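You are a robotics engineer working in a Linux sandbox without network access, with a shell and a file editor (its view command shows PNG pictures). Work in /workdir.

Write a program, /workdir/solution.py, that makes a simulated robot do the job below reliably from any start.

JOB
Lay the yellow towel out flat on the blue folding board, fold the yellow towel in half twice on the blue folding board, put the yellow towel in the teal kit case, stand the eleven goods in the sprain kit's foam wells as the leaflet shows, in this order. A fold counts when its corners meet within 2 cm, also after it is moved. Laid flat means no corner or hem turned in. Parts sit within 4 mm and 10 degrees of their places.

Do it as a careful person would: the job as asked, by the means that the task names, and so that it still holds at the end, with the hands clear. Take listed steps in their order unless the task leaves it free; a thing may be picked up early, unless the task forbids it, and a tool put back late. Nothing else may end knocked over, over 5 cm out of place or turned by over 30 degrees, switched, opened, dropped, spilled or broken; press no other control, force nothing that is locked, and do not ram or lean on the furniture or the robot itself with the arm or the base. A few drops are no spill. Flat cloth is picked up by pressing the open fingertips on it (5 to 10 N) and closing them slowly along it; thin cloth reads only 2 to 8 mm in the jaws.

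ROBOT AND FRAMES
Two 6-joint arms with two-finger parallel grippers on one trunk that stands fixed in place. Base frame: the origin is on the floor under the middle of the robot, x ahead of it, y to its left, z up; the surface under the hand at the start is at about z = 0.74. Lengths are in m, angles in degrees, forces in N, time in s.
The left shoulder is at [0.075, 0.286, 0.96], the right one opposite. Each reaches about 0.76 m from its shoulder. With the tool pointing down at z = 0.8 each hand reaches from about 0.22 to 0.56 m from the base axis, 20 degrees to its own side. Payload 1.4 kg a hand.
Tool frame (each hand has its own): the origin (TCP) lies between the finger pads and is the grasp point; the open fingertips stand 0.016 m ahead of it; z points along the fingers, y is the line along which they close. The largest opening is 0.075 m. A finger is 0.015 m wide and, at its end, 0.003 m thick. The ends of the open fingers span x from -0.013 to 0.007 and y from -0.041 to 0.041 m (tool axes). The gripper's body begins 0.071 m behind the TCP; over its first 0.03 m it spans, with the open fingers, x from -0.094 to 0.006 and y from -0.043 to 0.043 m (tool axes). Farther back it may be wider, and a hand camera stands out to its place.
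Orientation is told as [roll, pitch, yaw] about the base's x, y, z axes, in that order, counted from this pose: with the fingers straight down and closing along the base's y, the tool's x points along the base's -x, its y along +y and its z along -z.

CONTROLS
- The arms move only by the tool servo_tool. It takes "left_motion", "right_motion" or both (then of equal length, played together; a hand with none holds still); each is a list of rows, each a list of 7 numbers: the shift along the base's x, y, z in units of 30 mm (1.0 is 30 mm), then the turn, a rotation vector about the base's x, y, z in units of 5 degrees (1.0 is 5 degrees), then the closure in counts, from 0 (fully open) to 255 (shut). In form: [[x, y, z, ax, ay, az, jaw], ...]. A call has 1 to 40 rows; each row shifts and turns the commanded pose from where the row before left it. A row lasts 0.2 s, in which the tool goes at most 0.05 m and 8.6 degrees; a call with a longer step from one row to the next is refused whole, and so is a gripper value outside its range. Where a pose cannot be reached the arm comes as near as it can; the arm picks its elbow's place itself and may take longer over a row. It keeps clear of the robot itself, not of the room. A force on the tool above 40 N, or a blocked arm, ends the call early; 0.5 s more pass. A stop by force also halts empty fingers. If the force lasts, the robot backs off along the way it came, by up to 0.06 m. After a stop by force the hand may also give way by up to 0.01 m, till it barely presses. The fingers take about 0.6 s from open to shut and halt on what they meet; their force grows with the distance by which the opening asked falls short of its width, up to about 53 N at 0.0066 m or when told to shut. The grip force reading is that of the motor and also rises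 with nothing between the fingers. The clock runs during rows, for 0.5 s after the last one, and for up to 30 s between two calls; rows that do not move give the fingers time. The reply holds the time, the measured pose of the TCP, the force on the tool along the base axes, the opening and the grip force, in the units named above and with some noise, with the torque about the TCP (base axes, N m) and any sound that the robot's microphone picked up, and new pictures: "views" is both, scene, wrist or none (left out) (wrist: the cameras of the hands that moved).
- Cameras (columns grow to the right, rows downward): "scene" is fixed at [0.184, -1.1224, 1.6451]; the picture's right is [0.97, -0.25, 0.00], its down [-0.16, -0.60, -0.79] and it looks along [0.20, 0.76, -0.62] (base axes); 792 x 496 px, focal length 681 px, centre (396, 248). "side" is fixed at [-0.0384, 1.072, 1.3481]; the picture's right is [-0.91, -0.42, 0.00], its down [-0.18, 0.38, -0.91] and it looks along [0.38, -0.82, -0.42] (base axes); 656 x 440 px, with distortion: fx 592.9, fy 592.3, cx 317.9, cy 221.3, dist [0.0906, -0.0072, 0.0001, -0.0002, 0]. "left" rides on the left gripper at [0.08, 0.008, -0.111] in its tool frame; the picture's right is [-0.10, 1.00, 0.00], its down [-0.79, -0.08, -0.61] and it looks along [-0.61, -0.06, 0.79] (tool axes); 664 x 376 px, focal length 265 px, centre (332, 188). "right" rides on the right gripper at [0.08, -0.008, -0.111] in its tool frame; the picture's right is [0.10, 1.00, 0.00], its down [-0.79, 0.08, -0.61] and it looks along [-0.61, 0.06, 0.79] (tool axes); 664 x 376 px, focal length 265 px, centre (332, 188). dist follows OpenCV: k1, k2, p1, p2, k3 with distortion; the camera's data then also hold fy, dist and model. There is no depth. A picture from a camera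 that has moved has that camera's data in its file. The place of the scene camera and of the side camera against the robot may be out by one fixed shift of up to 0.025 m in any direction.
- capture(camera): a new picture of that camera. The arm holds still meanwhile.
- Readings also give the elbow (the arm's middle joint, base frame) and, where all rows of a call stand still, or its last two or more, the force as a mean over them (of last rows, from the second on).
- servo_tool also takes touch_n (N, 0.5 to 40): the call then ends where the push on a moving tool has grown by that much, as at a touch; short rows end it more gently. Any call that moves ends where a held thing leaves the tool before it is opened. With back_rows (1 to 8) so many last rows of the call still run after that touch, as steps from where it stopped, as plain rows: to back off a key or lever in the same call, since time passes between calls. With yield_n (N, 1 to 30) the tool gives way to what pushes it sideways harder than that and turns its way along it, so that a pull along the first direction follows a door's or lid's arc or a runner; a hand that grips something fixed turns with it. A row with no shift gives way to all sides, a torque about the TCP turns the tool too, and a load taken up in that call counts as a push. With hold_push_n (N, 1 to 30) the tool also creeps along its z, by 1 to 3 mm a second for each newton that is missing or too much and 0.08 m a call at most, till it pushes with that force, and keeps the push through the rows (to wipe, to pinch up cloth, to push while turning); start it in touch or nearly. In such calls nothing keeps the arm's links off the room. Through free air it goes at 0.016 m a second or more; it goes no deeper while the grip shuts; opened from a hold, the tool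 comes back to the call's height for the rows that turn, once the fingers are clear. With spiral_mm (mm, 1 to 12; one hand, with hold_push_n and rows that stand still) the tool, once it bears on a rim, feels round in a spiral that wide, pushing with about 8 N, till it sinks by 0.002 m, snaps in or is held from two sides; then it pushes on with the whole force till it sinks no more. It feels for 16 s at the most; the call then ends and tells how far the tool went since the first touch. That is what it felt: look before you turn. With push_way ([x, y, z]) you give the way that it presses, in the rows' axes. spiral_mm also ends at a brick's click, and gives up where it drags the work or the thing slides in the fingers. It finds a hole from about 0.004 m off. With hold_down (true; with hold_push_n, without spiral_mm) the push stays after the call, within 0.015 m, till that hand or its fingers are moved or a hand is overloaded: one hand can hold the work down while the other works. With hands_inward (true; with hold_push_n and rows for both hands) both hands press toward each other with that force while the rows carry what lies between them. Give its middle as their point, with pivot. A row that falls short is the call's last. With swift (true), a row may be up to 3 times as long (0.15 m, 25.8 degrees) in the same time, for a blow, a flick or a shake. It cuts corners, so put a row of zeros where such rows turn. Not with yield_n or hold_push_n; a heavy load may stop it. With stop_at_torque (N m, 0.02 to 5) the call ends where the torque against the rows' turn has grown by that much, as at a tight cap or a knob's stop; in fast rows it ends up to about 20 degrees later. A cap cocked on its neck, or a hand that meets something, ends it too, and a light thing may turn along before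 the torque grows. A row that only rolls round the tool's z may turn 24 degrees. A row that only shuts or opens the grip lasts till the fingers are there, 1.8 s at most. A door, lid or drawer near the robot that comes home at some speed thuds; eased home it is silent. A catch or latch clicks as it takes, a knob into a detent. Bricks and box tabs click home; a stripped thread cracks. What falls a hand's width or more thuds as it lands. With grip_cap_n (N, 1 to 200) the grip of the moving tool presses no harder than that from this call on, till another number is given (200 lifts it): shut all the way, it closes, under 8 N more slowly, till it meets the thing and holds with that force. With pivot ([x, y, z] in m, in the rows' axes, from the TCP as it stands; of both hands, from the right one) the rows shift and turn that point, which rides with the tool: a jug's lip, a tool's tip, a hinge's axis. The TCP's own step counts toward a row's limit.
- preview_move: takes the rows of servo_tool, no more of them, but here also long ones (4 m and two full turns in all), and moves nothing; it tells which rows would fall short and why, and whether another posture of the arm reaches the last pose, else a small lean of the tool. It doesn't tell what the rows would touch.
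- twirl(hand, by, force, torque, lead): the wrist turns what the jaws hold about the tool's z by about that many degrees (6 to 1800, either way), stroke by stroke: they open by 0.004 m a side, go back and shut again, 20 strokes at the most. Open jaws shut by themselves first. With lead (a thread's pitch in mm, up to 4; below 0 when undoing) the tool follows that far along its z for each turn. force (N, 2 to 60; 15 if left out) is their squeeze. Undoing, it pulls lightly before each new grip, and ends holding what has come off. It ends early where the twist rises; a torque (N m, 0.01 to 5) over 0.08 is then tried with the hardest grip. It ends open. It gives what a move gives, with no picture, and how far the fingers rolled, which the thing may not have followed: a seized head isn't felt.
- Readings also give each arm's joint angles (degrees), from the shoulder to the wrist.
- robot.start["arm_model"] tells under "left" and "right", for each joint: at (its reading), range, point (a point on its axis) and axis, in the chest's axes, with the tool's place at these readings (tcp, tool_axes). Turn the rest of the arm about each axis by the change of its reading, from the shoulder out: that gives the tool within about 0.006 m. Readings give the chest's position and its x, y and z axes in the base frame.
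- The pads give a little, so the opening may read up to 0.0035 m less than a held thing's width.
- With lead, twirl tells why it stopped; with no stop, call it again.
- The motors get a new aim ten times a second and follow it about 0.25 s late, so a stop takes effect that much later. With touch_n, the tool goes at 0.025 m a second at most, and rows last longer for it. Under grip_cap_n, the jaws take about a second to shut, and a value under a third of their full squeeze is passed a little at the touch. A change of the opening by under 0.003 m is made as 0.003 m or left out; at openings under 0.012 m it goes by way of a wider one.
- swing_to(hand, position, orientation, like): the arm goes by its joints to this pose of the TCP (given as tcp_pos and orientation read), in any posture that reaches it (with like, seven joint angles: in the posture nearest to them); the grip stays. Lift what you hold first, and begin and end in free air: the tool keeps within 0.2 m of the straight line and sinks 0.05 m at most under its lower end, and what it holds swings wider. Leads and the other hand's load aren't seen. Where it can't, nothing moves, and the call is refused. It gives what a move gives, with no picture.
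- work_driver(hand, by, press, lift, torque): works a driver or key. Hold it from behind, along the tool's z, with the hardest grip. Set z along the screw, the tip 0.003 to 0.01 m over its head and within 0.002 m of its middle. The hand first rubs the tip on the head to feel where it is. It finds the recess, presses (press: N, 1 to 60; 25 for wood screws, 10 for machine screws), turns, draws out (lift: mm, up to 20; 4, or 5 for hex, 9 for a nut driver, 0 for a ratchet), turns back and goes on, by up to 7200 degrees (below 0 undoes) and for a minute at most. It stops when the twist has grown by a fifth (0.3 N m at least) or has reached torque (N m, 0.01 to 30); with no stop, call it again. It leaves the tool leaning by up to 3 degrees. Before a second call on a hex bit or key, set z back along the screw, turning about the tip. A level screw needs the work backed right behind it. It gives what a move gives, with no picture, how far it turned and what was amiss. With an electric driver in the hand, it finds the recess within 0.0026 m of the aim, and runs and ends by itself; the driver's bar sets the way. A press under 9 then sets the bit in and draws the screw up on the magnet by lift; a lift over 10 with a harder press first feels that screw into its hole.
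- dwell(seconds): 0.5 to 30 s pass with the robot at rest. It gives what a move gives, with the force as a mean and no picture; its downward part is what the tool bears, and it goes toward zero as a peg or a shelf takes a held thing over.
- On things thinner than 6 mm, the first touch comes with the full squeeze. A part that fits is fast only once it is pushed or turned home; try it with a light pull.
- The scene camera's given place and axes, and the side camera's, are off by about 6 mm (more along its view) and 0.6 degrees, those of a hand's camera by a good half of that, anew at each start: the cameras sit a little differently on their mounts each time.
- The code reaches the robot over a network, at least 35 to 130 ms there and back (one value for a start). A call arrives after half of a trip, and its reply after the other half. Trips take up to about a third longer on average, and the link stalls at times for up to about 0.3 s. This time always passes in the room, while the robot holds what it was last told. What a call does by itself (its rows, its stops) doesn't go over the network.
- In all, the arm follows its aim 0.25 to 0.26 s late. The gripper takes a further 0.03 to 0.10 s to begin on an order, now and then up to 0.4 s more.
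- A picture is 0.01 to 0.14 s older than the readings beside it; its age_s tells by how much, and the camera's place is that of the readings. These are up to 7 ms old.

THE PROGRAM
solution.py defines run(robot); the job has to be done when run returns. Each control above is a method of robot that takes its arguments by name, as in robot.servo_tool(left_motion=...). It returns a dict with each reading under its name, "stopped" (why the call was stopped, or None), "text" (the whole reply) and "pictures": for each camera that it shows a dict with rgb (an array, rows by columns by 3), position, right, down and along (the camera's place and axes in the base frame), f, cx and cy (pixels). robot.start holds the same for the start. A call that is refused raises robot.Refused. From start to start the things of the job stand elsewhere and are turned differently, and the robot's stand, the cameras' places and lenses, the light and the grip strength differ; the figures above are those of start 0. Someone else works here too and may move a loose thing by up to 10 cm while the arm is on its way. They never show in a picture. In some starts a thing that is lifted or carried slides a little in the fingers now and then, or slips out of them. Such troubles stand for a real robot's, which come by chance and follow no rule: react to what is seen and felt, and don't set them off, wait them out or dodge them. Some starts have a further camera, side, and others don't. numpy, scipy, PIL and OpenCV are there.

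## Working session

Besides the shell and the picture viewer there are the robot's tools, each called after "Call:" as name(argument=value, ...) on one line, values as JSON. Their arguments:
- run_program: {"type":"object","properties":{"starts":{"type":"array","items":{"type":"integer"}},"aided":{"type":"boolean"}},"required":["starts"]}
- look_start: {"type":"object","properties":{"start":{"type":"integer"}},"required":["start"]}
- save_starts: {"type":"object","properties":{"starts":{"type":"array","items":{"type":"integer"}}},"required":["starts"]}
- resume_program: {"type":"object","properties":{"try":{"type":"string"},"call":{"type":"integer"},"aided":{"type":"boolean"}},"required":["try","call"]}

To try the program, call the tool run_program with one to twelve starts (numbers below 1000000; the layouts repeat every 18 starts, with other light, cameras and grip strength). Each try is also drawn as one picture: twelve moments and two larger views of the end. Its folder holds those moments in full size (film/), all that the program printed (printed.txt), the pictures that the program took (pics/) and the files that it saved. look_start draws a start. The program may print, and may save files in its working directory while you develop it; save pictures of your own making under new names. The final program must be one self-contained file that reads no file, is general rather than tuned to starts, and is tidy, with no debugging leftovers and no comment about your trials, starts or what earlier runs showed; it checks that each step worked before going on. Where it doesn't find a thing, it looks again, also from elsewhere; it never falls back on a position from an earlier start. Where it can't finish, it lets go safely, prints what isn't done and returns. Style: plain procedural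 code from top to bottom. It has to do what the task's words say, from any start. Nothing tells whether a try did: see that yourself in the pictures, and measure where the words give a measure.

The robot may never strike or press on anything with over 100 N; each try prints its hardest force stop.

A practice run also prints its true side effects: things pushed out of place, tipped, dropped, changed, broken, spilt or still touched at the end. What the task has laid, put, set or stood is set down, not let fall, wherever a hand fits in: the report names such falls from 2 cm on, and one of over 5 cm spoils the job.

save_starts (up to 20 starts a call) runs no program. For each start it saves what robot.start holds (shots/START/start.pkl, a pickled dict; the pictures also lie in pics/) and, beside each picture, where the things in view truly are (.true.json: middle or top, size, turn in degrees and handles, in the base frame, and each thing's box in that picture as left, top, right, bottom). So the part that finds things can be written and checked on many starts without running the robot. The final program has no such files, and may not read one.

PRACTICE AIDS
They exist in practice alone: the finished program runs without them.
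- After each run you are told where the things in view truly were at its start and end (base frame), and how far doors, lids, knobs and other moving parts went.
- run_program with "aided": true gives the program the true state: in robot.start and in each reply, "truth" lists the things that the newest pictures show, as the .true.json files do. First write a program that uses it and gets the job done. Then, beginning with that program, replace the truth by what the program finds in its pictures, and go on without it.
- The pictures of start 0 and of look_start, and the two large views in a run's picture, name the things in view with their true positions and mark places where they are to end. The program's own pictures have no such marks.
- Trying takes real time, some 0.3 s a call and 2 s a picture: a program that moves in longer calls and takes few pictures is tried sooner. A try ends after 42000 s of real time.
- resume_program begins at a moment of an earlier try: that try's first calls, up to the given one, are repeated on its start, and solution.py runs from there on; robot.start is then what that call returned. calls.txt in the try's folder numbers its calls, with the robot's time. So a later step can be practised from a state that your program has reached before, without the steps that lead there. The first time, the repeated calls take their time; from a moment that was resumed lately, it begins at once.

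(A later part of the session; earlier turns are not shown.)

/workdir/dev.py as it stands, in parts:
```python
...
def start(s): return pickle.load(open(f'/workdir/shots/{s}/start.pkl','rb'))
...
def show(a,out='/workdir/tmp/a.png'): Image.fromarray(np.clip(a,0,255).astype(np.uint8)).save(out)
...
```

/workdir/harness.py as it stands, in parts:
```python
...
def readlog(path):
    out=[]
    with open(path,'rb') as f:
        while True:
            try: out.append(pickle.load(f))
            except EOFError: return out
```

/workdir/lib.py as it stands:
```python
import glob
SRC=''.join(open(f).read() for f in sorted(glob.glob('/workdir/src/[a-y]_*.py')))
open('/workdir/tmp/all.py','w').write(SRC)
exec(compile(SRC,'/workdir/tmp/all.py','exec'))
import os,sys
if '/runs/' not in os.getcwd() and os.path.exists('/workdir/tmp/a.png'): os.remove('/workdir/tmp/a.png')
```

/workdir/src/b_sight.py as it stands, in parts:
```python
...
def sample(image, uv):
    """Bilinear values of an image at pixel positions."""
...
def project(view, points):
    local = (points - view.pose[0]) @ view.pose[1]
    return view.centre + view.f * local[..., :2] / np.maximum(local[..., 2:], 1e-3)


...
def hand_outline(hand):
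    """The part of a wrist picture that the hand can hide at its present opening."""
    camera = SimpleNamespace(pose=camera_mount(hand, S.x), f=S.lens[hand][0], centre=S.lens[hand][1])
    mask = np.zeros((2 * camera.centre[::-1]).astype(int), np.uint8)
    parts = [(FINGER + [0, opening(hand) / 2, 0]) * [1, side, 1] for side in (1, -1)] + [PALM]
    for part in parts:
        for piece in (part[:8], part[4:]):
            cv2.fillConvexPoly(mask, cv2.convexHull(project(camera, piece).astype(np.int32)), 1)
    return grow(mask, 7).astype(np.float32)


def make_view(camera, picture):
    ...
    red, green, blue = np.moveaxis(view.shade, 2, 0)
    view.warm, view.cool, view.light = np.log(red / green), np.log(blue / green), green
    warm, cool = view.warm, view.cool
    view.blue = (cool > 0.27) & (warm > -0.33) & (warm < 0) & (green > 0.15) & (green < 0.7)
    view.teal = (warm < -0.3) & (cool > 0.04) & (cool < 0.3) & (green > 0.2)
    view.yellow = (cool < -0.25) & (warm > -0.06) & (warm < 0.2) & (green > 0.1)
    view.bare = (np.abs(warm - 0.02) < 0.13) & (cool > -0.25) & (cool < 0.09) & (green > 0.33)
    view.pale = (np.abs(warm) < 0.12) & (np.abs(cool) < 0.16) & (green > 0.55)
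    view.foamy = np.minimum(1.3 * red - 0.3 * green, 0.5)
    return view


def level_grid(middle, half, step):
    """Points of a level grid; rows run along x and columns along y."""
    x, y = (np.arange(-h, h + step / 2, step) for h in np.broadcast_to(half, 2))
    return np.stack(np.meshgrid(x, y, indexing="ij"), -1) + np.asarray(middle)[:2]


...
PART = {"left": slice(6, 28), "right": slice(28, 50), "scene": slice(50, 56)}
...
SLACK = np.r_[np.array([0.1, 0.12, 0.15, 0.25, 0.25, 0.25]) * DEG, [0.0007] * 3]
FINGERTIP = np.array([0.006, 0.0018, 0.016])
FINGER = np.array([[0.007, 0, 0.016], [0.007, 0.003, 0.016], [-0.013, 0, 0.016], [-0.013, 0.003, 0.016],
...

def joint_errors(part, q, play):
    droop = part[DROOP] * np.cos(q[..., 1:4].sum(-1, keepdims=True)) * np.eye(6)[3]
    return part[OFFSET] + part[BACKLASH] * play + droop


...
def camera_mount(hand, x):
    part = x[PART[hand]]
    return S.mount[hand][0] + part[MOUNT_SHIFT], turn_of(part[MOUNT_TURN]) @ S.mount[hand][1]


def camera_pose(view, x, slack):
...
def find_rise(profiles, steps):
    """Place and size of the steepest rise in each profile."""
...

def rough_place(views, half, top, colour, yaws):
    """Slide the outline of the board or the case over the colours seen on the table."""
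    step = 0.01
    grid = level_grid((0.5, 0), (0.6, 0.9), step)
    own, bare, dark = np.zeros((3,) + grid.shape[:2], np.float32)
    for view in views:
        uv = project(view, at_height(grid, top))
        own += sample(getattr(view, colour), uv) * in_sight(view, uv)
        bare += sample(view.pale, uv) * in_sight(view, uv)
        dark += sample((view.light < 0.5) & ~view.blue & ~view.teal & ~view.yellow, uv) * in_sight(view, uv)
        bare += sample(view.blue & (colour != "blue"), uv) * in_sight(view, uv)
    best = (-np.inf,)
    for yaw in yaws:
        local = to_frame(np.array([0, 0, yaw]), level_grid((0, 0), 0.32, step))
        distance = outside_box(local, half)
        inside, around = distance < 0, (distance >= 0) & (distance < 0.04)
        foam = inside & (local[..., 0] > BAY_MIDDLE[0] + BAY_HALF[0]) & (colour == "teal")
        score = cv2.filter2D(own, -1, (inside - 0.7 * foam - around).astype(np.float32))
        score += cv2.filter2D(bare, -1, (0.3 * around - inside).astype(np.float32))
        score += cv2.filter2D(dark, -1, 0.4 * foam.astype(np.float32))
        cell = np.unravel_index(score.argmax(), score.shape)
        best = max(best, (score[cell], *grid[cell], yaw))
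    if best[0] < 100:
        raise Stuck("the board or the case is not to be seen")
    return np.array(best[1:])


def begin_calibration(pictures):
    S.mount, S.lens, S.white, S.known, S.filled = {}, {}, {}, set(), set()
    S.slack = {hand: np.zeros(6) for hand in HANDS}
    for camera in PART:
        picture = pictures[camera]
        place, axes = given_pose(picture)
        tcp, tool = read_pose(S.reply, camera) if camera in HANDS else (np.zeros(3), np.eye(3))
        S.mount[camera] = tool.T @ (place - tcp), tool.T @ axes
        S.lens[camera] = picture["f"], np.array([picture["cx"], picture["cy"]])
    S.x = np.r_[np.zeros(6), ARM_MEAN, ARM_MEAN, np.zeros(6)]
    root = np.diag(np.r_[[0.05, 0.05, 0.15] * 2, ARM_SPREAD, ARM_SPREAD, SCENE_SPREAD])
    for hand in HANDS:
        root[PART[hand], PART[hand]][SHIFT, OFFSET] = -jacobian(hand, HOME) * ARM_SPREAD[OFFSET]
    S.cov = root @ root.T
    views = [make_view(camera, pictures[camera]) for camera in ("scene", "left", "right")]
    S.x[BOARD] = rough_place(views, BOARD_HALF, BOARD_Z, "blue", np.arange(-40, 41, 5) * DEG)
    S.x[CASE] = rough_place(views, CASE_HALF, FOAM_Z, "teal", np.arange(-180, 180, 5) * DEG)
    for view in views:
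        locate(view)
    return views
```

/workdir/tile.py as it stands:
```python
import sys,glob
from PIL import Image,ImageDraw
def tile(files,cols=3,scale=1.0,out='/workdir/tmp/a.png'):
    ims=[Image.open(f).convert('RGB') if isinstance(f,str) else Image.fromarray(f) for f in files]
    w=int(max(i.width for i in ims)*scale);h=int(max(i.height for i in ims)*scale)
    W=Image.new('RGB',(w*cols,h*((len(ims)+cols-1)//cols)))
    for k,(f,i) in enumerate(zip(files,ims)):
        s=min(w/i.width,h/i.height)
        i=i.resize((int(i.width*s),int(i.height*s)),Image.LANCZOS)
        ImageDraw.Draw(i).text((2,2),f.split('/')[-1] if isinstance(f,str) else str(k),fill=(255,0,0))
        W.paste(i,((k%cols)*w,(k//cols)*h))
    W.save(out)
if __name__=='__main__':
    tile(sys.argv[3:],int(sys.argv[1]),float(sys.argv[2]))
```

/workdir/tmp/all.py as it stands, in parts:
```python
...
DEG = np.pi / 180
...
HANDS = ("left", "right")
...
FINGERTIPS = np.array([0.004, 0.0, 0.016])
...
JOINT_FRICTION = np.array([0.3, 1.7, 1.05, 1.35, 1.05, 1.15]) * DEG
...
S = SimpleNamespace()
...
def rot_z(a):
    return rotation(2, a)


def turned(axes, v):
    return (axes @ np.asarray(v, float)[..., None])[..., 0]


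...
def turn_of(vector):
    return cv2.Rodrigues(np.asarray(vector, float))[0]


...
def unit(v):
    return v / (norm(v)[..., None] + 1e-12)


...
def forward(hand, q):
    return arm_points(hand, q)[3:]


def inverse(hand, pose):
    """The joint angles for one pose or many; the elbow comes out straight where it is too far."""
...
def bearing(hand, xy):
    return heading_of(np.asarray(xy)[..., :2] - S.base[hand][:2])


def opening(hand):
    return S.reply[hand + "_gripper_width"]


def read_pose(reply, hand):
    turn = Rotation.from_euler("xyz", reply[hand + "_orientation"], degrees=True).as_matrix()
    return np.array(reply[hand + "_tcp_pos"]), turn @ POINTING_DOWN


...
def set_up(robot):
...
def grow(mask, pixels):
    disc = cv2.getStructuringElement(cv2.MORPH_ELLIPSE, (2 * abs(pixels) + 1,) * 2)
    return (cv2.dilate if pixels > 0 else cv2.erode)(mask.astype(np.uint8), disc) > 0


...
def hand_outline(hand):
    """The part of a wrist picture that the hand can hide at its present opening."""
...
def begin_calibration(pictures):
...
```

View /workdir/tmp/a.png

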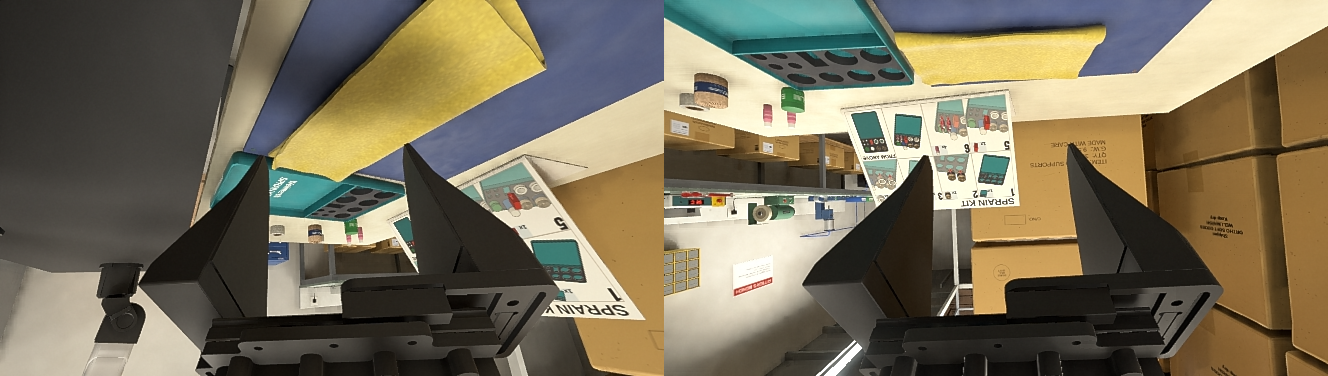

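```bash
cd /workdir && cat > tmp/k1.py <<'EOF'
import sys;sys.path.insert(0,'/workdir')
exec(open('/workdir/lib.py').read());from harness import *
from types import SimpleNamespace as N
np.set_printoptions(precision=1,suppress=True,linewidth=200)
D=[]
for s in range(12):
    L=readlog(f'/workdir/runs/005_start{s}/log.pkl');set_up(N(start=L[0][2]))
    if s==0: print(S.limits['left']/DEG,S.base)
    for h in HANDS:
        ev=[(kw,r) for n,kw,r in L[1:] if h+'_motion' in kw]
        qs=[inverse(h,read_pose(r,h)) for kw,r in ev]
        def add(p,kw,sg=1):
            rows=np.array(kw[h+'_motion']);a,R=p
            for row in rows[::sg]: a=a+sg*row[:3]*.03;R=turn_of(sg*row[3:6]*5*DEG)@R
            return a,R
        def aim_at(i):
            kw=ev[i][0];rows=np.array(kw[h+'_motion']);a=read_pose(ev[i][1],h)
            back=add(a,{h+'_motion':rows[-5:]},-1);sg=np.sign(qs[i]-inverse(h,back));return forward(h,qs[i]+sg*JOINT_FRICTION)
        for i,(kw,r) in enumerate(ev):
            if 'hold_push_n' in kw and i+2<len(ev) and not any(e[1]['stopped'] for e in ev[i-2:i+3]):
                before=add(aim_at(i-2),ev[i-1][0]);after=add(add(aim_at(i+2),ev[i+2][0],-1),ev[i+1][0],-1)
                p=read_pose(r,h);z=p[1][:,2];b=bearing(h,p[0]);Rb=rot_z(-b)
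                dq=inverse(h,after)-qs[i];F=np.array(r[h+'_force'])-ev[i-1][1][h+'_force']
                tipJ=(lambda q:(lambda t:t[0]+turned(t[1],FINGERTIPS))(forward(h,q)))(qs[i]+np.vstack([np.zeros(6),1e-6*np.eye(6)]));J=(tipJ[1:]-tipJ[0]).T/1e-6
                print(s,h[0],'toolz',Rb@z*10,'creep',Rb@(after[0]-before[0])*1000,'slide',Rb@(p[0]-read_pose(ev[i-1][1],h)[0])*1000,'F',Rb@F,'dq',dq/DEG,'tau',-J.T@F)
EOF
python3 tmp/k1.py
```

```text
[[-173.  -88.  -88.  -88.  -88. -118.]
 [ 148.  118.   85.   88.   88.  118.]] {'left': array([0.1, 0.3, 1. ]), 'right': array([ 0.1, -0.3,  1. ])}
0 l toolz [ 1.2  3.7 -9.2] creep [ -0.7  -7.5 -21. ] slide [ 7.5  1.4 -4.6] F [-5.8  1.3  6.6] dq [-0.7  2.   4.4 -4.5 -1.4  0.1] tau [-0.6  1.9 -0.3 -1.5 -0.4 -0.3]
1 l toolz [ 1.6 -0.1 -9.9] creep [ -2.4  -1.7 -16.9] slide [ 3.6 -1.3 -4.4] F [-3.5 -0.8  6.9] dq [ 0.2  2.8  1.8 -2.4 -1.1 -0.5] tau [ 0.4  2.3  0.2 -1.   0.1  0. ]
1 l toolz [ 1.6 -0.4 -9.9] creep [ 4.5  0.5 -1. ] slide [ 5.9  3.3 -2.7] F [-0.1  0.6  2.1] dq [-0.2  1.6  1.2 -1.3 -0.5 -0.8] tau [-0.2  0.5  0.3 -0.  -0.1 -0. ]
1 r toolz [ 5.7  0.5 -8.2] creep [  1.7   6.1 -24.6] slide [13.8 -1.5 -2.6] F [-3.   0.8  4.3] dq [ 0.4  4.8  0.5  0.6  0.3 -0.6] tau [-0.5  1.9  0.5 -0.3 -0.2 -0.1]
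3 l toolz [ 0.8 -1.4 -9.9] creep [ 3.7 -2.2 -6.7] slide [ 0.4 -0.1 -2.7] F [-1.6 -0.6  7.3] dq [ 0.   2.8  0.7 -2.5 -1.   0.6] tau [ 0.2  2.   0.6 -0.4 -0.   0.1]
4 l toolz [ 1.3 -1.7 -9.8] creep [  1.3  -4.2 -12.5] slide [ 4.3  1.8 -4.1] F [-2.7 -1.2  8.2] dq [-0.1  3.4  0.2 -0.7  0.1 -0.3] tau [ 0.5  2.7  0.7 -0.7  0.2  0.1]
4 l toolz [ 2.1 -0.1 -9.8] creep [ 2.8 -4.2 -2.2] slide [ 1.2  4.6 -2.9] F [-1.5  0.2  5.2] dq [-0.1  1.1  2.5 -4.  -1.7 -1.5] tau [-0.1  1.3  0.3 -0.4 -0.  -0. ]
4 r toolz [ 3.9  2.  -9. ] creep [  0.4   3.4 -18.6] slide [ 8.5 -0.2 -1.5] F [-4.8  1.7  6.8] dq [-0.2  3.9  0.6 -1.1 -0.3  1.1] tau [-0.9  2.6  0.4 -0.8 -0.4 -0.2]
5 l toolz [ 1.6 -1.2 -9.8] creep [  1.3  -7.8 -14.1] slide [ 5.9  0.7 -5.6] F [-2.2 -1.6  7.4] dq [-0.8  3.5  0.1 -0.2 -1.7  0. ] tau [ 0.7  2.4  0.7 -0.5  0.2  0.1]
5 l toolz [ 0.8 -1.5 -9.8] creep [ 6.1 -1.9 -8.5] slide [ 5.2  1.1 -7.7] F [-1.9  0.3  7.4] dq [ 0.1  1.8  1.1 -1.6 -0.7 -0.2] tau [-0.1  1.6  0.4 -0.5 -0.2  0.1]
5 l toolz [ 1.7  0.1 -9.9] creep [  0.9   2.4 -15.4] slide [ 2.4 -0.6 -8.9] F [-1.8  0.9  6.8] dq [ 0.   2.5  1.  -2.  -0.2  0. ] tau [-0.4  2.5  0.8 -0.5 -0.1 -0. ]
5 r toolz [ 4.1  0.9 -9.1] creep [  3.    0.2 -14.7] slide [ 8.1 -0.4 -1.9] F [-4.1  0.4  5.7] dq [-0.1  3.8  0.9 -1.  -0.5 -1.3] tau [-0.2  2.2  0.4 -0.7 -0.  -0.1]
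6 l toolz [ 3.4 -3.  -8.9] creep [  0.2  -3.7 -36.7] slide [18.7  1.2 -4.3] F [-0.9  0.3  8. ] dq [-0.3  5.  -1.   0.1  0.6  0.1] tau [-0.1  4.1  2.1  0.2  0.1 -0. ]
6 l toolz [ 1.6  0.1 -9.9] creep [  2.7  -5.6 -10.5] slide [ 1.8 -2.6 -6.2] F [-2.  -1.5  6. ] dq [-0.7  1.8  2.  -3.2  0.9 -0.7] tau [ 0.6  1.8  0.4 -0.5  0.3  0.1]
6 r toolz [ 5.4  2.7 -7.9] creep [  1.2  -2.3 -33. ] slide [19.4 -1.  -3.5] F [-3.5 -0.9  4.4] dq [-0.3  4.9  0.7  1.1 -0.4  1.3] tau [ 0.5  1.8  0.4 -0.4 -0.  -0. ]
7 l toolz [ 1.9 -1.3 -9.7] creep [  1.3  -4.6 -12.5] slide [ 2.9 -0.4 -2.3] F [-1.6 -0.3  6. ] dq [-0.5  3.1  1.1 -2.2 -0.7 -0.8] tau [ 0.1  2.2  0.7 -0.3  0.   0.1]
8 l toolz [ 0.8  1.3 -9.9] creep [-0.2 -6.7 -9.3] slide [ 4.3 -0.2 -2.5] F [0.4 0.3 7.9] dq [-0.9  1.9  3.4 -4.5  0.2 -2.4] tau [-0.1  2.7  1.8  0.3  0.2  0.1]
8 r toolz [ 1.7  0.9 -9.8] creep [  0.5  -1.8 -24.4] slide [ 7.8  0.2 -2.9] F [3.  0.6 6.1] dq [-0.2  3.7  0.6 -3.6 -0.7  0.9] tau [-0.3  3.5  2.5  0.8 -0.1  0.1]
9 l toolz [ 0.4  1.8 -9.8] creep [  3.2   7.8 -19.5] slide [ 7.8  0.  -3.1] F [ 0.4 -0.5  7.5] dq [ 0.7  6.3 -4.4  2.8  1.7  0.4] tau [0.2 3.5 1.9 0.1 0.2 0. ]
10 l toolz [ 0.6  1.9 -9.8] creep [ -2.9  -5.2 -16.7] slide [ 7.9 -1.1 -2.4] F [-1.4  1.1  6.1] dq [-0.5  2.1  4.3 -4.6  0.2 -0.9] tau [-0.5  2.   0.7 -0.3 -0.2 -0.1]
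10 r toolz [ 7.6  0.1 -6.5] creep [  9.4  -4.4 -60.1] slide [19.4 -0.8 -4.8] F [-11.1   0.9   6.1] dq [ 0.   6.6 -4.6  1.  -2.3  1.7] tau [-0.6  1.8 -0.3 -1.2 -0.2 -0. ]
11 l toolz [ 0.6  1.3 -9.9] creep [ -0.2  -4.3 -10.7] slide [ 1.9  0.1 -2.5] F [-0.   0.2  5.9] dq [-0.4  1.4  4.7 -6.7  0.5 -1.1] tau [-0.1  1.9  1.1  0.1  0.1  0. ]
11 r toolz [ 6.5  3.4 -6.8] creep [257.6 202.3 222.1] slide [16.7 -0.4 -2.2] F [-2.7 -0.5  4.9] dq [ 14.3  19.6 -46.  -24.3  -3.9  22.3] tau [ 0.3  2.4  1.   0.1 -0.2 -0. ]
```

```bash
cd /workdir && cat > tmp/hm.py <<'EOF'
import sys;sys.path.insert(0,'/workdir')
exec(open('/workdir/lib.py').read());from harness import *
from types import SimpleNamespace as N
L=readlog('/workdir/runs/005_start4/log.pkl');st=L[0][2];set_up(N(start=st));begin_calibration(st['pictures'])
import pickle
d=pickle.load(open('/workdir/runs/005_start4/snap041.pkl','rb'));S.x=d['x']
ims=[]
L8=readlog('/workdir/runs/008_start4/log.pkl');L7=readlog('/workdir/runs/007_start4/log.pkl')
for p,w in((L8[-1][2]['pictures']['left'],.075),(L7[6][2]['pictures']['left'],.0039)):
    S.reply=dict(S.reply);S.reply['left_gripper_width']=w
    im=cv2.resize(np.ascontiguousarray((255*(p['rgb']/255.)**.6).astype(np.uint8)[...,::-1]),None,fx=2,fy=2,interpolation=cv2.INTER_CUBIC)
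    m=cv2.resize(grow(hand_outline('left')>0,-7).astype(np.uint8),None,fx=2,fy=2)
    cv2.drawContours(im,cv2.findContours(m,cv2.RETR_LIST,cv2.CHAIN_APPROX_NONE)[0],-1,(0,0,255),1);ims.append(im[240:,150:1180])
cv2.imwrite('/workdir/tmp/a.png',np.vstack(ims))
EOF
python3 tmp/hm.py
```

```text
(no output)
```

View /workdir/tmp/a.png

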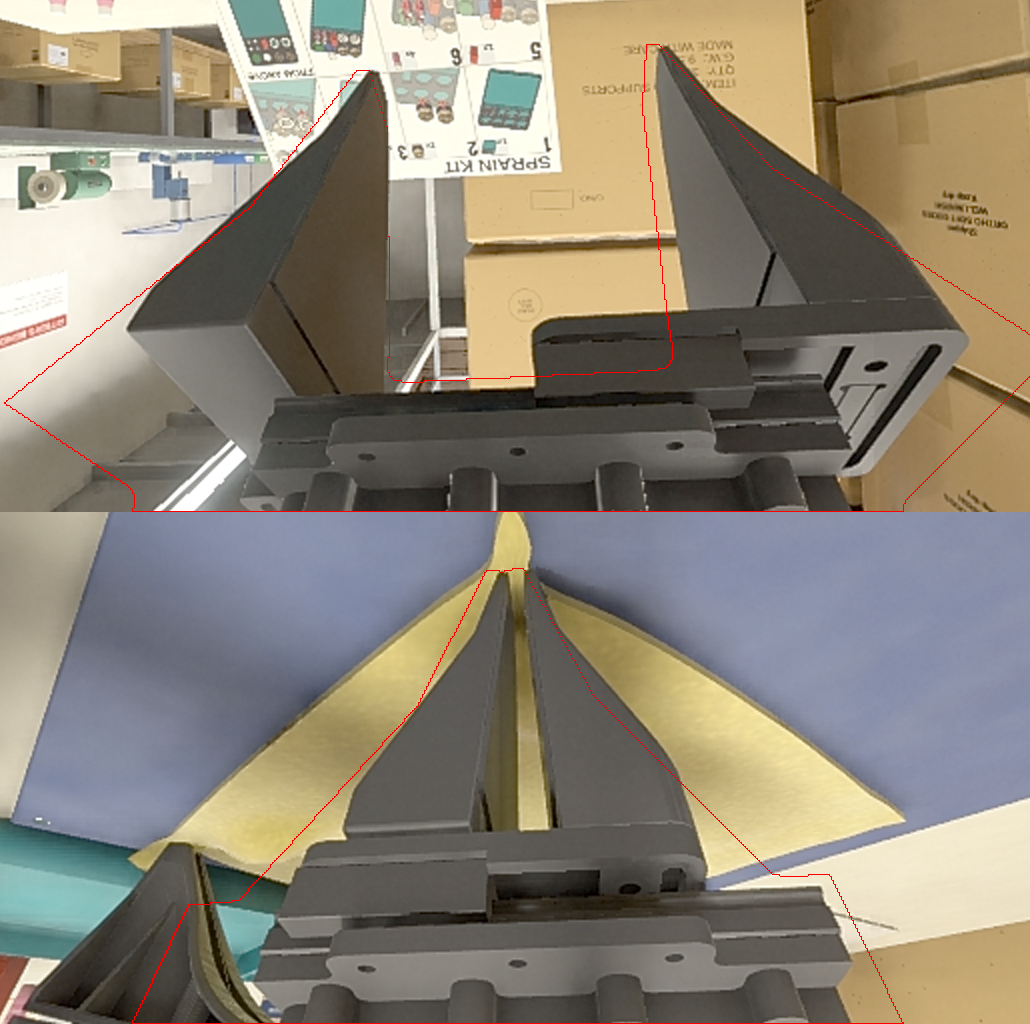

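```bash
cd /workdir && cat tmp/tips.py; python3 - <<'EOF'
import sys;sys.path.insert(0,'/workdir')
from dev import *
ims=[]
for s in range(0,18,2):
    st=start(s);row=[]
    for h in('left','right'):
        im=st['pictures'][h]['rgb']
        row+=[im[125:185,225:290],im[125:185,375:440]]
    ims.append(np.hstack(row))
a=np.vstack([np.hstack(ims[i:i+3]) for i in(0,3,6)]);show(cv2.resize(a,None,fx=2,fy=2,interpolation=cv2.INTER_NEAREST))
EOF
```

```text
import sys;sys.path.insert(0,'/workdir')
from dev import *
from scipy.spatial.transform import Rotation as Ro
R0=np.diag([-1.,1,-1])
for h in('left','right'):
  ims=[];T=[]
  for s in range(18):
    st=start(s);c=st['pictures'][h];im=c['rgb'].astype(np.float32)
    Rt=Ro.from_euler('xyz',st[h+'_orientation'],degrees=True).as_matrix()@R0
    ct=Rt.T@(c['position']-st[h+'_tcp_pos']);cR=Rt.T@np.array([c['right'],c['down'],c['along']]).T
    T.append(np.r_[ct,cR.ravel()])
    big=cv2.resize(im,None,fx=4,fy=4,interpolation=cv2.INTER_CUBIC)
    dark=(big.max(2)<np.percentile(im[200:330,200:460].max(2),40)*1.0+32)
    dark=cv2.morphologyEx(dark.astype(np.uint8),cv2.MORPH_OPEN,np.ones((7,7)))
    n,lab=cv2.connectedComponents(dark);m=lab==lab[360*4,332*4]
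    o=[]
    for x0 in(245,385):
        w=m[130*4:200*4,x0*4:(x0+40)*4];y=np.nonzero(w.any(1))[0][0];x=np.nonzero(w[y+6])[0].mean()
        o+=[x0+x/4,130+y/4]
    print(h,s,np.round(o,1),c['f'],round(np.hypot(o[2]-o[0],o[3]-o[1]),1));ims.append(o)
  T=np.mean(T,0);print(T);o=np.median(ims,0);print(o,np.std(ims,0))
  for uv in o.reshape(2,2):
    d=T[3:].reshape(3,3)@np.r_[(uv-[332,188])/265.3,1]
    print([ (T[:3]+d*(z-T[2])/d[2]).round(4) for z in(.012,.016)])
```

View /workdir/tmp/a.png

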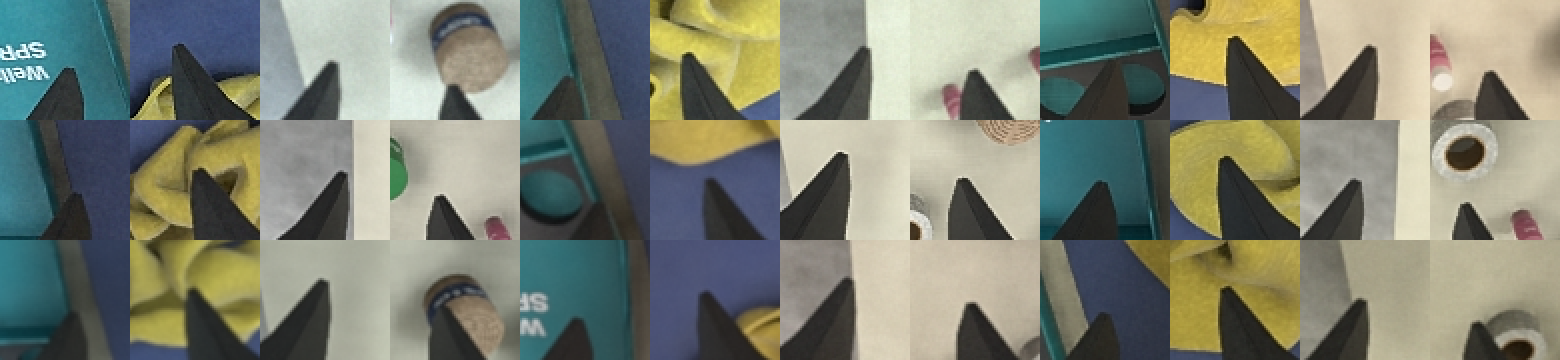

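```bash
cd /workdir && python3 - <<'EOF'
import re
p='src/b_sight.py';s=open(p).read()
old=s[s.index("FINGERTIP = np.array"):s.index("def joint_errors")]
new='''FINGER = np.array([[x, y, z] for z, low, thick in ((0.016, -0.006, 0.003), (-0.013, -0.026, 0.011),
                                                   (-0.04, -0.07, 0.026), (-0.062, -0.094, 0.028))
                   for x, y in ((0.007, 0), (0.005, thick), (low, 0), (low, 0.003))])
PALM = np.array([[x, y, z] for z, y0 in ((-0.057, 0.036), (-0.072, 0.046), (-0.1, 0.046))
                 for x in (0.006, -0.094) for y in (-y0, y0)])
FINGER_EDGES = np.array([[(-0.024, 0, -0.010), (-0.008, 0, 0.013)], [(0.007, 0.0008, 0.016), (0.007, 0.0022, 0.016)],
                         [(0.007, 0.0035, 0.014), (0.007, 0.0085, -0.006)]])


'''
s=s.replace(old,new)
s=s.replace('''        for piece in (part[:8], part[4:]):
            cv2.fillConvexPoly(mask, cv2.convexHull(project(camera, piece).astype(np.int32)), 1)
    return grow(mask, 7).astype(np.float32)''','''        for first in range(0, len(part) - 4, 4):
            cv2.fillConvexPoly(mask, cv2.convexHull(project(camera, part[first:first + 8]).astype(np.int32)), 1)
    return grow(mask, 4 if hand in S.fingers_seen else 12).astype(np.float32)''')
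s=s.replace('''def rough_place(''','''def finger_pixels(view, x):
    """Points on the fingertips' outlines in a wrist picture, with their outward normals."""
    camera = SimpleNamespace(pose=camera_mount(view.camera, x), f=view.f, centre=view.centre)
    points, normals = [], []
    for side in (1, -1):
        for a, b in project(camera, (FINGER_EDGES + [0, opening(view.camera) / 2, 0]) * [1, side, 1]):
            points.append(np.linspace(a, b, 6))
            normals.append(np.tile(side * unit(b - a)[::-1] * [1, -1], (6, 1)))
    return np.vstack(points), np.vstack(normals)


def see_fingers(view):
    """Refine a hand camera's mount by where the empty fingers show in its picture."""
    bright = np.log(np.minimum(view.shade.max(2), 0.5))
    uv, across = finger_pixels(view, S.x)
    slides = level_grid((0, 0), 15, 1.0).reshape(-1, 1, 2)
    rise = sample(bright, uv + slides + 2 * across) - sample(bright, uv + slides - 2 * across)
    steps = np.arange(-5, 5.1, 0.5)
    uv = uv + slides[np.clip(rise, -0.3, 0.3).sum(1).argmax()]
    offset, size = find_rise(sample(view.shade.max(2), uv[:, None] + steps[:, None] * across[:, None]), steps)
    seen, good = uv + across * offset[:, None], (size > 0.015) & (np.abs(offset) < 3.5)
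    slopes = [finger_pixels(view, S.x + 1e-5 * nudge)[0] for nudge in np.eye(len(S.x))[PART[view.camera]][-6:]]
    uv = finger_pixels(view, S.x)[0]
    rows = np.zeros((len(uv), len(S.x)))
    rows[:, PART[view.camera]][:, -6:] = ((np.array(slopes) - uv) * across).sum(2).T / 1e-5
    misfit, weight = ((seen - uv) * across).sum(1), good / 1.2 ** 2
    for _ in range(4):
        cov = np.linalg.inv(np.linalg.inv(S.cov) + rows.T * weight @ rows)
        change = cov @ rows.T @ (weight * misfit)
        left = misfit - rows @ change
        weight = good / (1 + (left / 0.5) ** 2) / 1.2 ** 2
    view.fingers = left, good, change[PART[view.camera]][-6:]
    if ((np.abs(left) < 0.8) & good).reshape(6, 6).mean(1).min() > 0.6:
        S.x, S.cov = S.x + change, cov
        S.fingers_seen.add(view.camera)
        view.hidden = hand_outline(view.camera)


def rough_place(''')
s=s.replace('''    S.mount, S.lens, S.white, S.known, S.filled = {}, {}, {}, set(), set()''','''    S.mount, S.lens, S.white, S.known, S.fingers_seen, S.filled = {}, {}, {}, set(), set(), set()''')
s=s.replace('''    view.foamy = np.minimum(1.3 * red - 0.3 * green, 0.5)
''','''    view.foamy = np.minimum(1.3 * red - 0.3 * green, 0.5)
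    if camera in HANDS and camera not in S.fingers_seen and opening(camera) > 0.07:
        see_fingers(view)
        view.pose = camera_pose(view, S.x, view.slack)
''')
open(p,'w').write(s)
EOF
cat > tmp/fg.py <<'EOF'
import sys;sys.path.insert(0,'/workdir')
exec(open('/workdir/lib.py').read());from dev import start,show
from types import SimpleNamespace as N
np.set_printoptions(precision=2,suppress=True,linewidth=220)
R=[];C=[];ims=[]
for s in range(18):
    st=start(s);set_up(N(start=st));V=begin_calibration(st['pictures']);o=''
    for v in V[1:]:
        l,g,c=v.fingers;R.append(np.where(g,l,np.nan));C.append(np.r_[c[:3]/DEG,c[3:]*1000]);o+=f' {v.camera in S.fingers_seen} {v.located} {C[-1][3:]}'
        if s<4:
            im=cv2.resize(np.ascontiguousarray((255*(v.rgb/255)**.6).astype(np.uint8)[135:215,225:440]),None,fx=3,fy=3,interpolation=cv2.INTER_CUBIC)
            for u,a in zip(*finger_pixels(v,S.x)): q=(u-[225,135])*3;cv2.line(im,tuple(q.astype(int).tolist()),tuple((q+a*5).astype(int).tolist()),(255,0,0))
            ims.append(im)
    print(s,o)
print(np.nanmedian(R,0).reshape(6,6));print(np.mean(C,0),np.std(C,0))
show(np.vstack([np.hstack(ims[i:i+2]) for i in(0,2)]))
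EOF
python3 tmp/fg.py
```

```text
0  False True [ 1.24  0.9  -2.09] False True [ 3.16 -1.79  5.02]
1  False True [ 1.22 -1.64  3.49] False True [2.38 0.42 0.77]
2  False True [0.67 4.83 2.72] False True [ 2.76 -2.19 -1.5 ]
3  False True [ 2.07  3.21 -3.34] False True [ 0.83 -3.81  1.64]
4  False True [-2.37 -1.12  0.81] False True [-1.62 -0.57  2.31]
5  False True [5.08 1.   2.38] False True [ 2.61 -1.59 -2.55]
6  False True [-0.64 -1.73  4.45] False True [ 4.91 -0.54 -4.15]
7  False True [5.47 0.79 0.58] False True [ 4.68 -1.84 -0.29]
8  False True [ 3.42 -0.71  0.64] False True [-4.41  1.48  0.13]
9  False True [0.73 0.21 1.26] False True [-0.89  1.49  3.49]
10  False True [-2.66  0.86  2.22] False True [5.23 5.29 0.43]
11  False True [ 2.25  1.17 -2.17] False True [ 2.38 -1.27 -1.1 ]
12  False True [ 0.33 -0.78  1.93] False True [-2.75  2.08  2.4 ]
13  False True [1.52 0.4  4.95] False True [ 1.48 -0.17 -0.64]
14  False True [-0.55  1.64  5.46] False True [-1.94  0.46  2.9 ]
15  False True [-1.43 -1.14  3.69] False True [ 1.92 -1.06 -0.32]
16  False True [-0.69  0.61  3.59] False True [4.17 1.49 2.74]
17  False True [ 0.29  1.19 -0.59] False True [ 3.14 -0.58 -2.16]
[[-0.44 -0.34 -0.16 -0.15 -0.4  -0.73]
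 [ 0.05  0.11  0.14  0.22  0.22  0.34]
 [-0.06 -0.45 -0.95 -1.32 -1.85 -2.26]
 [-0.47 -0.46 -0.15 -0.11 -0.46 -0.83]
 [-0.02  0.06  0.09  0.16  0.11  0.16]
 [ 0.09 -0.46 -0.94 -1.43 -1.8  -2.2 ]]
[-0.01  0.03  0.    1.22  0.19  1.09] [0.09 0.07 0.13 2.49 1.84 2.45]
```

View /workdir/tmp/a.png

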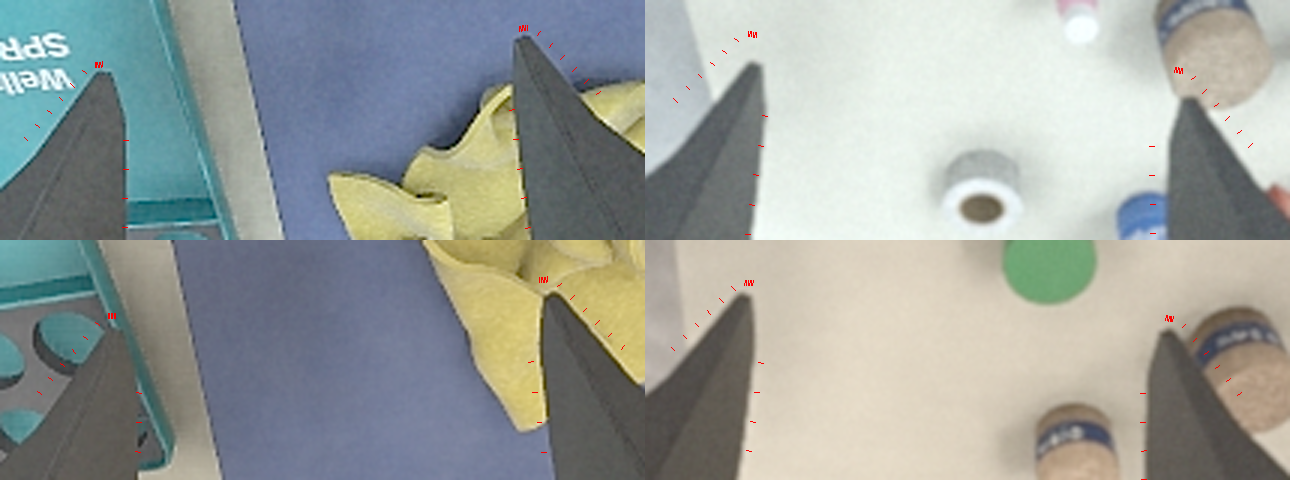

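```bash
cd /workdir && python3 - <<'EOF'
p='src/b_sight.py';s=open(p).read()
a=s.index("FINGER_EDGES = ");b=s.index("def joint_errors")
s=s[:a]+'''FINGER_EDGES = np.array([[(-0.023, 0.0002, -0.008), (-0.010, 0.0002, 0.010)],
                         [(0.0058, 0.0008, 0.0156), (0.0058, 0.0022, 0.0156)],
                         [(0.006, 0.0036, 0.013), (0.006, 0.0068, -0.006)]])


'''+s[b:]
open(p,'w').write(s)
EOF
python3 tmp/fg.py | cut -c1-110 | awk 'NR>18 || /False/'
```

```text
2  False True [-0.69  4.95  2.32] True True [ 2.23 -2.47 -3.14]
4  True True [-3.64 -1.09 -0.4 ] False True [-2.82 -0.75  1.66]
5  False True [4.06 0.77 0.89] True True [ 1.98 -1.79 -4.08]
6  True True [-1.61 -1.77  3.37] False True [ 3.33 -0.82 -4.82]
7  False True [ 4.55  0.81 -0.5 ] True True [ 4.04 -2.05 -1.56]
9  False True [-0.38  0.38  0.5 ] True True [-2.01  1.45  2.53]
10  False True [-4.26  0.97  1.93] True True [ 4.53  5.46 -0.96]
11  True True [ 1.54  1.48 -3.36] False True [ 1.25 -1.23 -2.76]
12  True True [-0.76 -0.68  1.4 ] False True [-4.01  2.04  1.67]
13  False True [-0.32  0.65  5.45] True True [ 0.47 -0.18 -1.61]
14  False True [-2.54  1.26  6.14] True True [-3.08  0.36  1.95]
15  False True [-0.45 -2.02 -0.74] True True [ 1.24 -1.12 -1.56]
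16  False True [-1.91  0.63  2.92] True True [3.13 1.7  2.04]
[[-0.01  0.12  0.22  0.19 -0.02 -0.23]
 [-0.11 -0.03 -0.   -0.02 -0.05 -0.04]
 [-0.14 -0.04  0.01  0.06  0.1   0.21]
 [ 0.06  0.05  0.11  0.17  0.01 -0.22]
 [-0.16 -0.12 -0.    0.01  0.03  0.11]
 [-0.06 -0.05 -0.01  0.08  0.09  0.14]]
[-0.    0.02 -0.02  0.21  0.16  0.11] [0.1  0.06 0.13 2.63 1.94 2.78]
```

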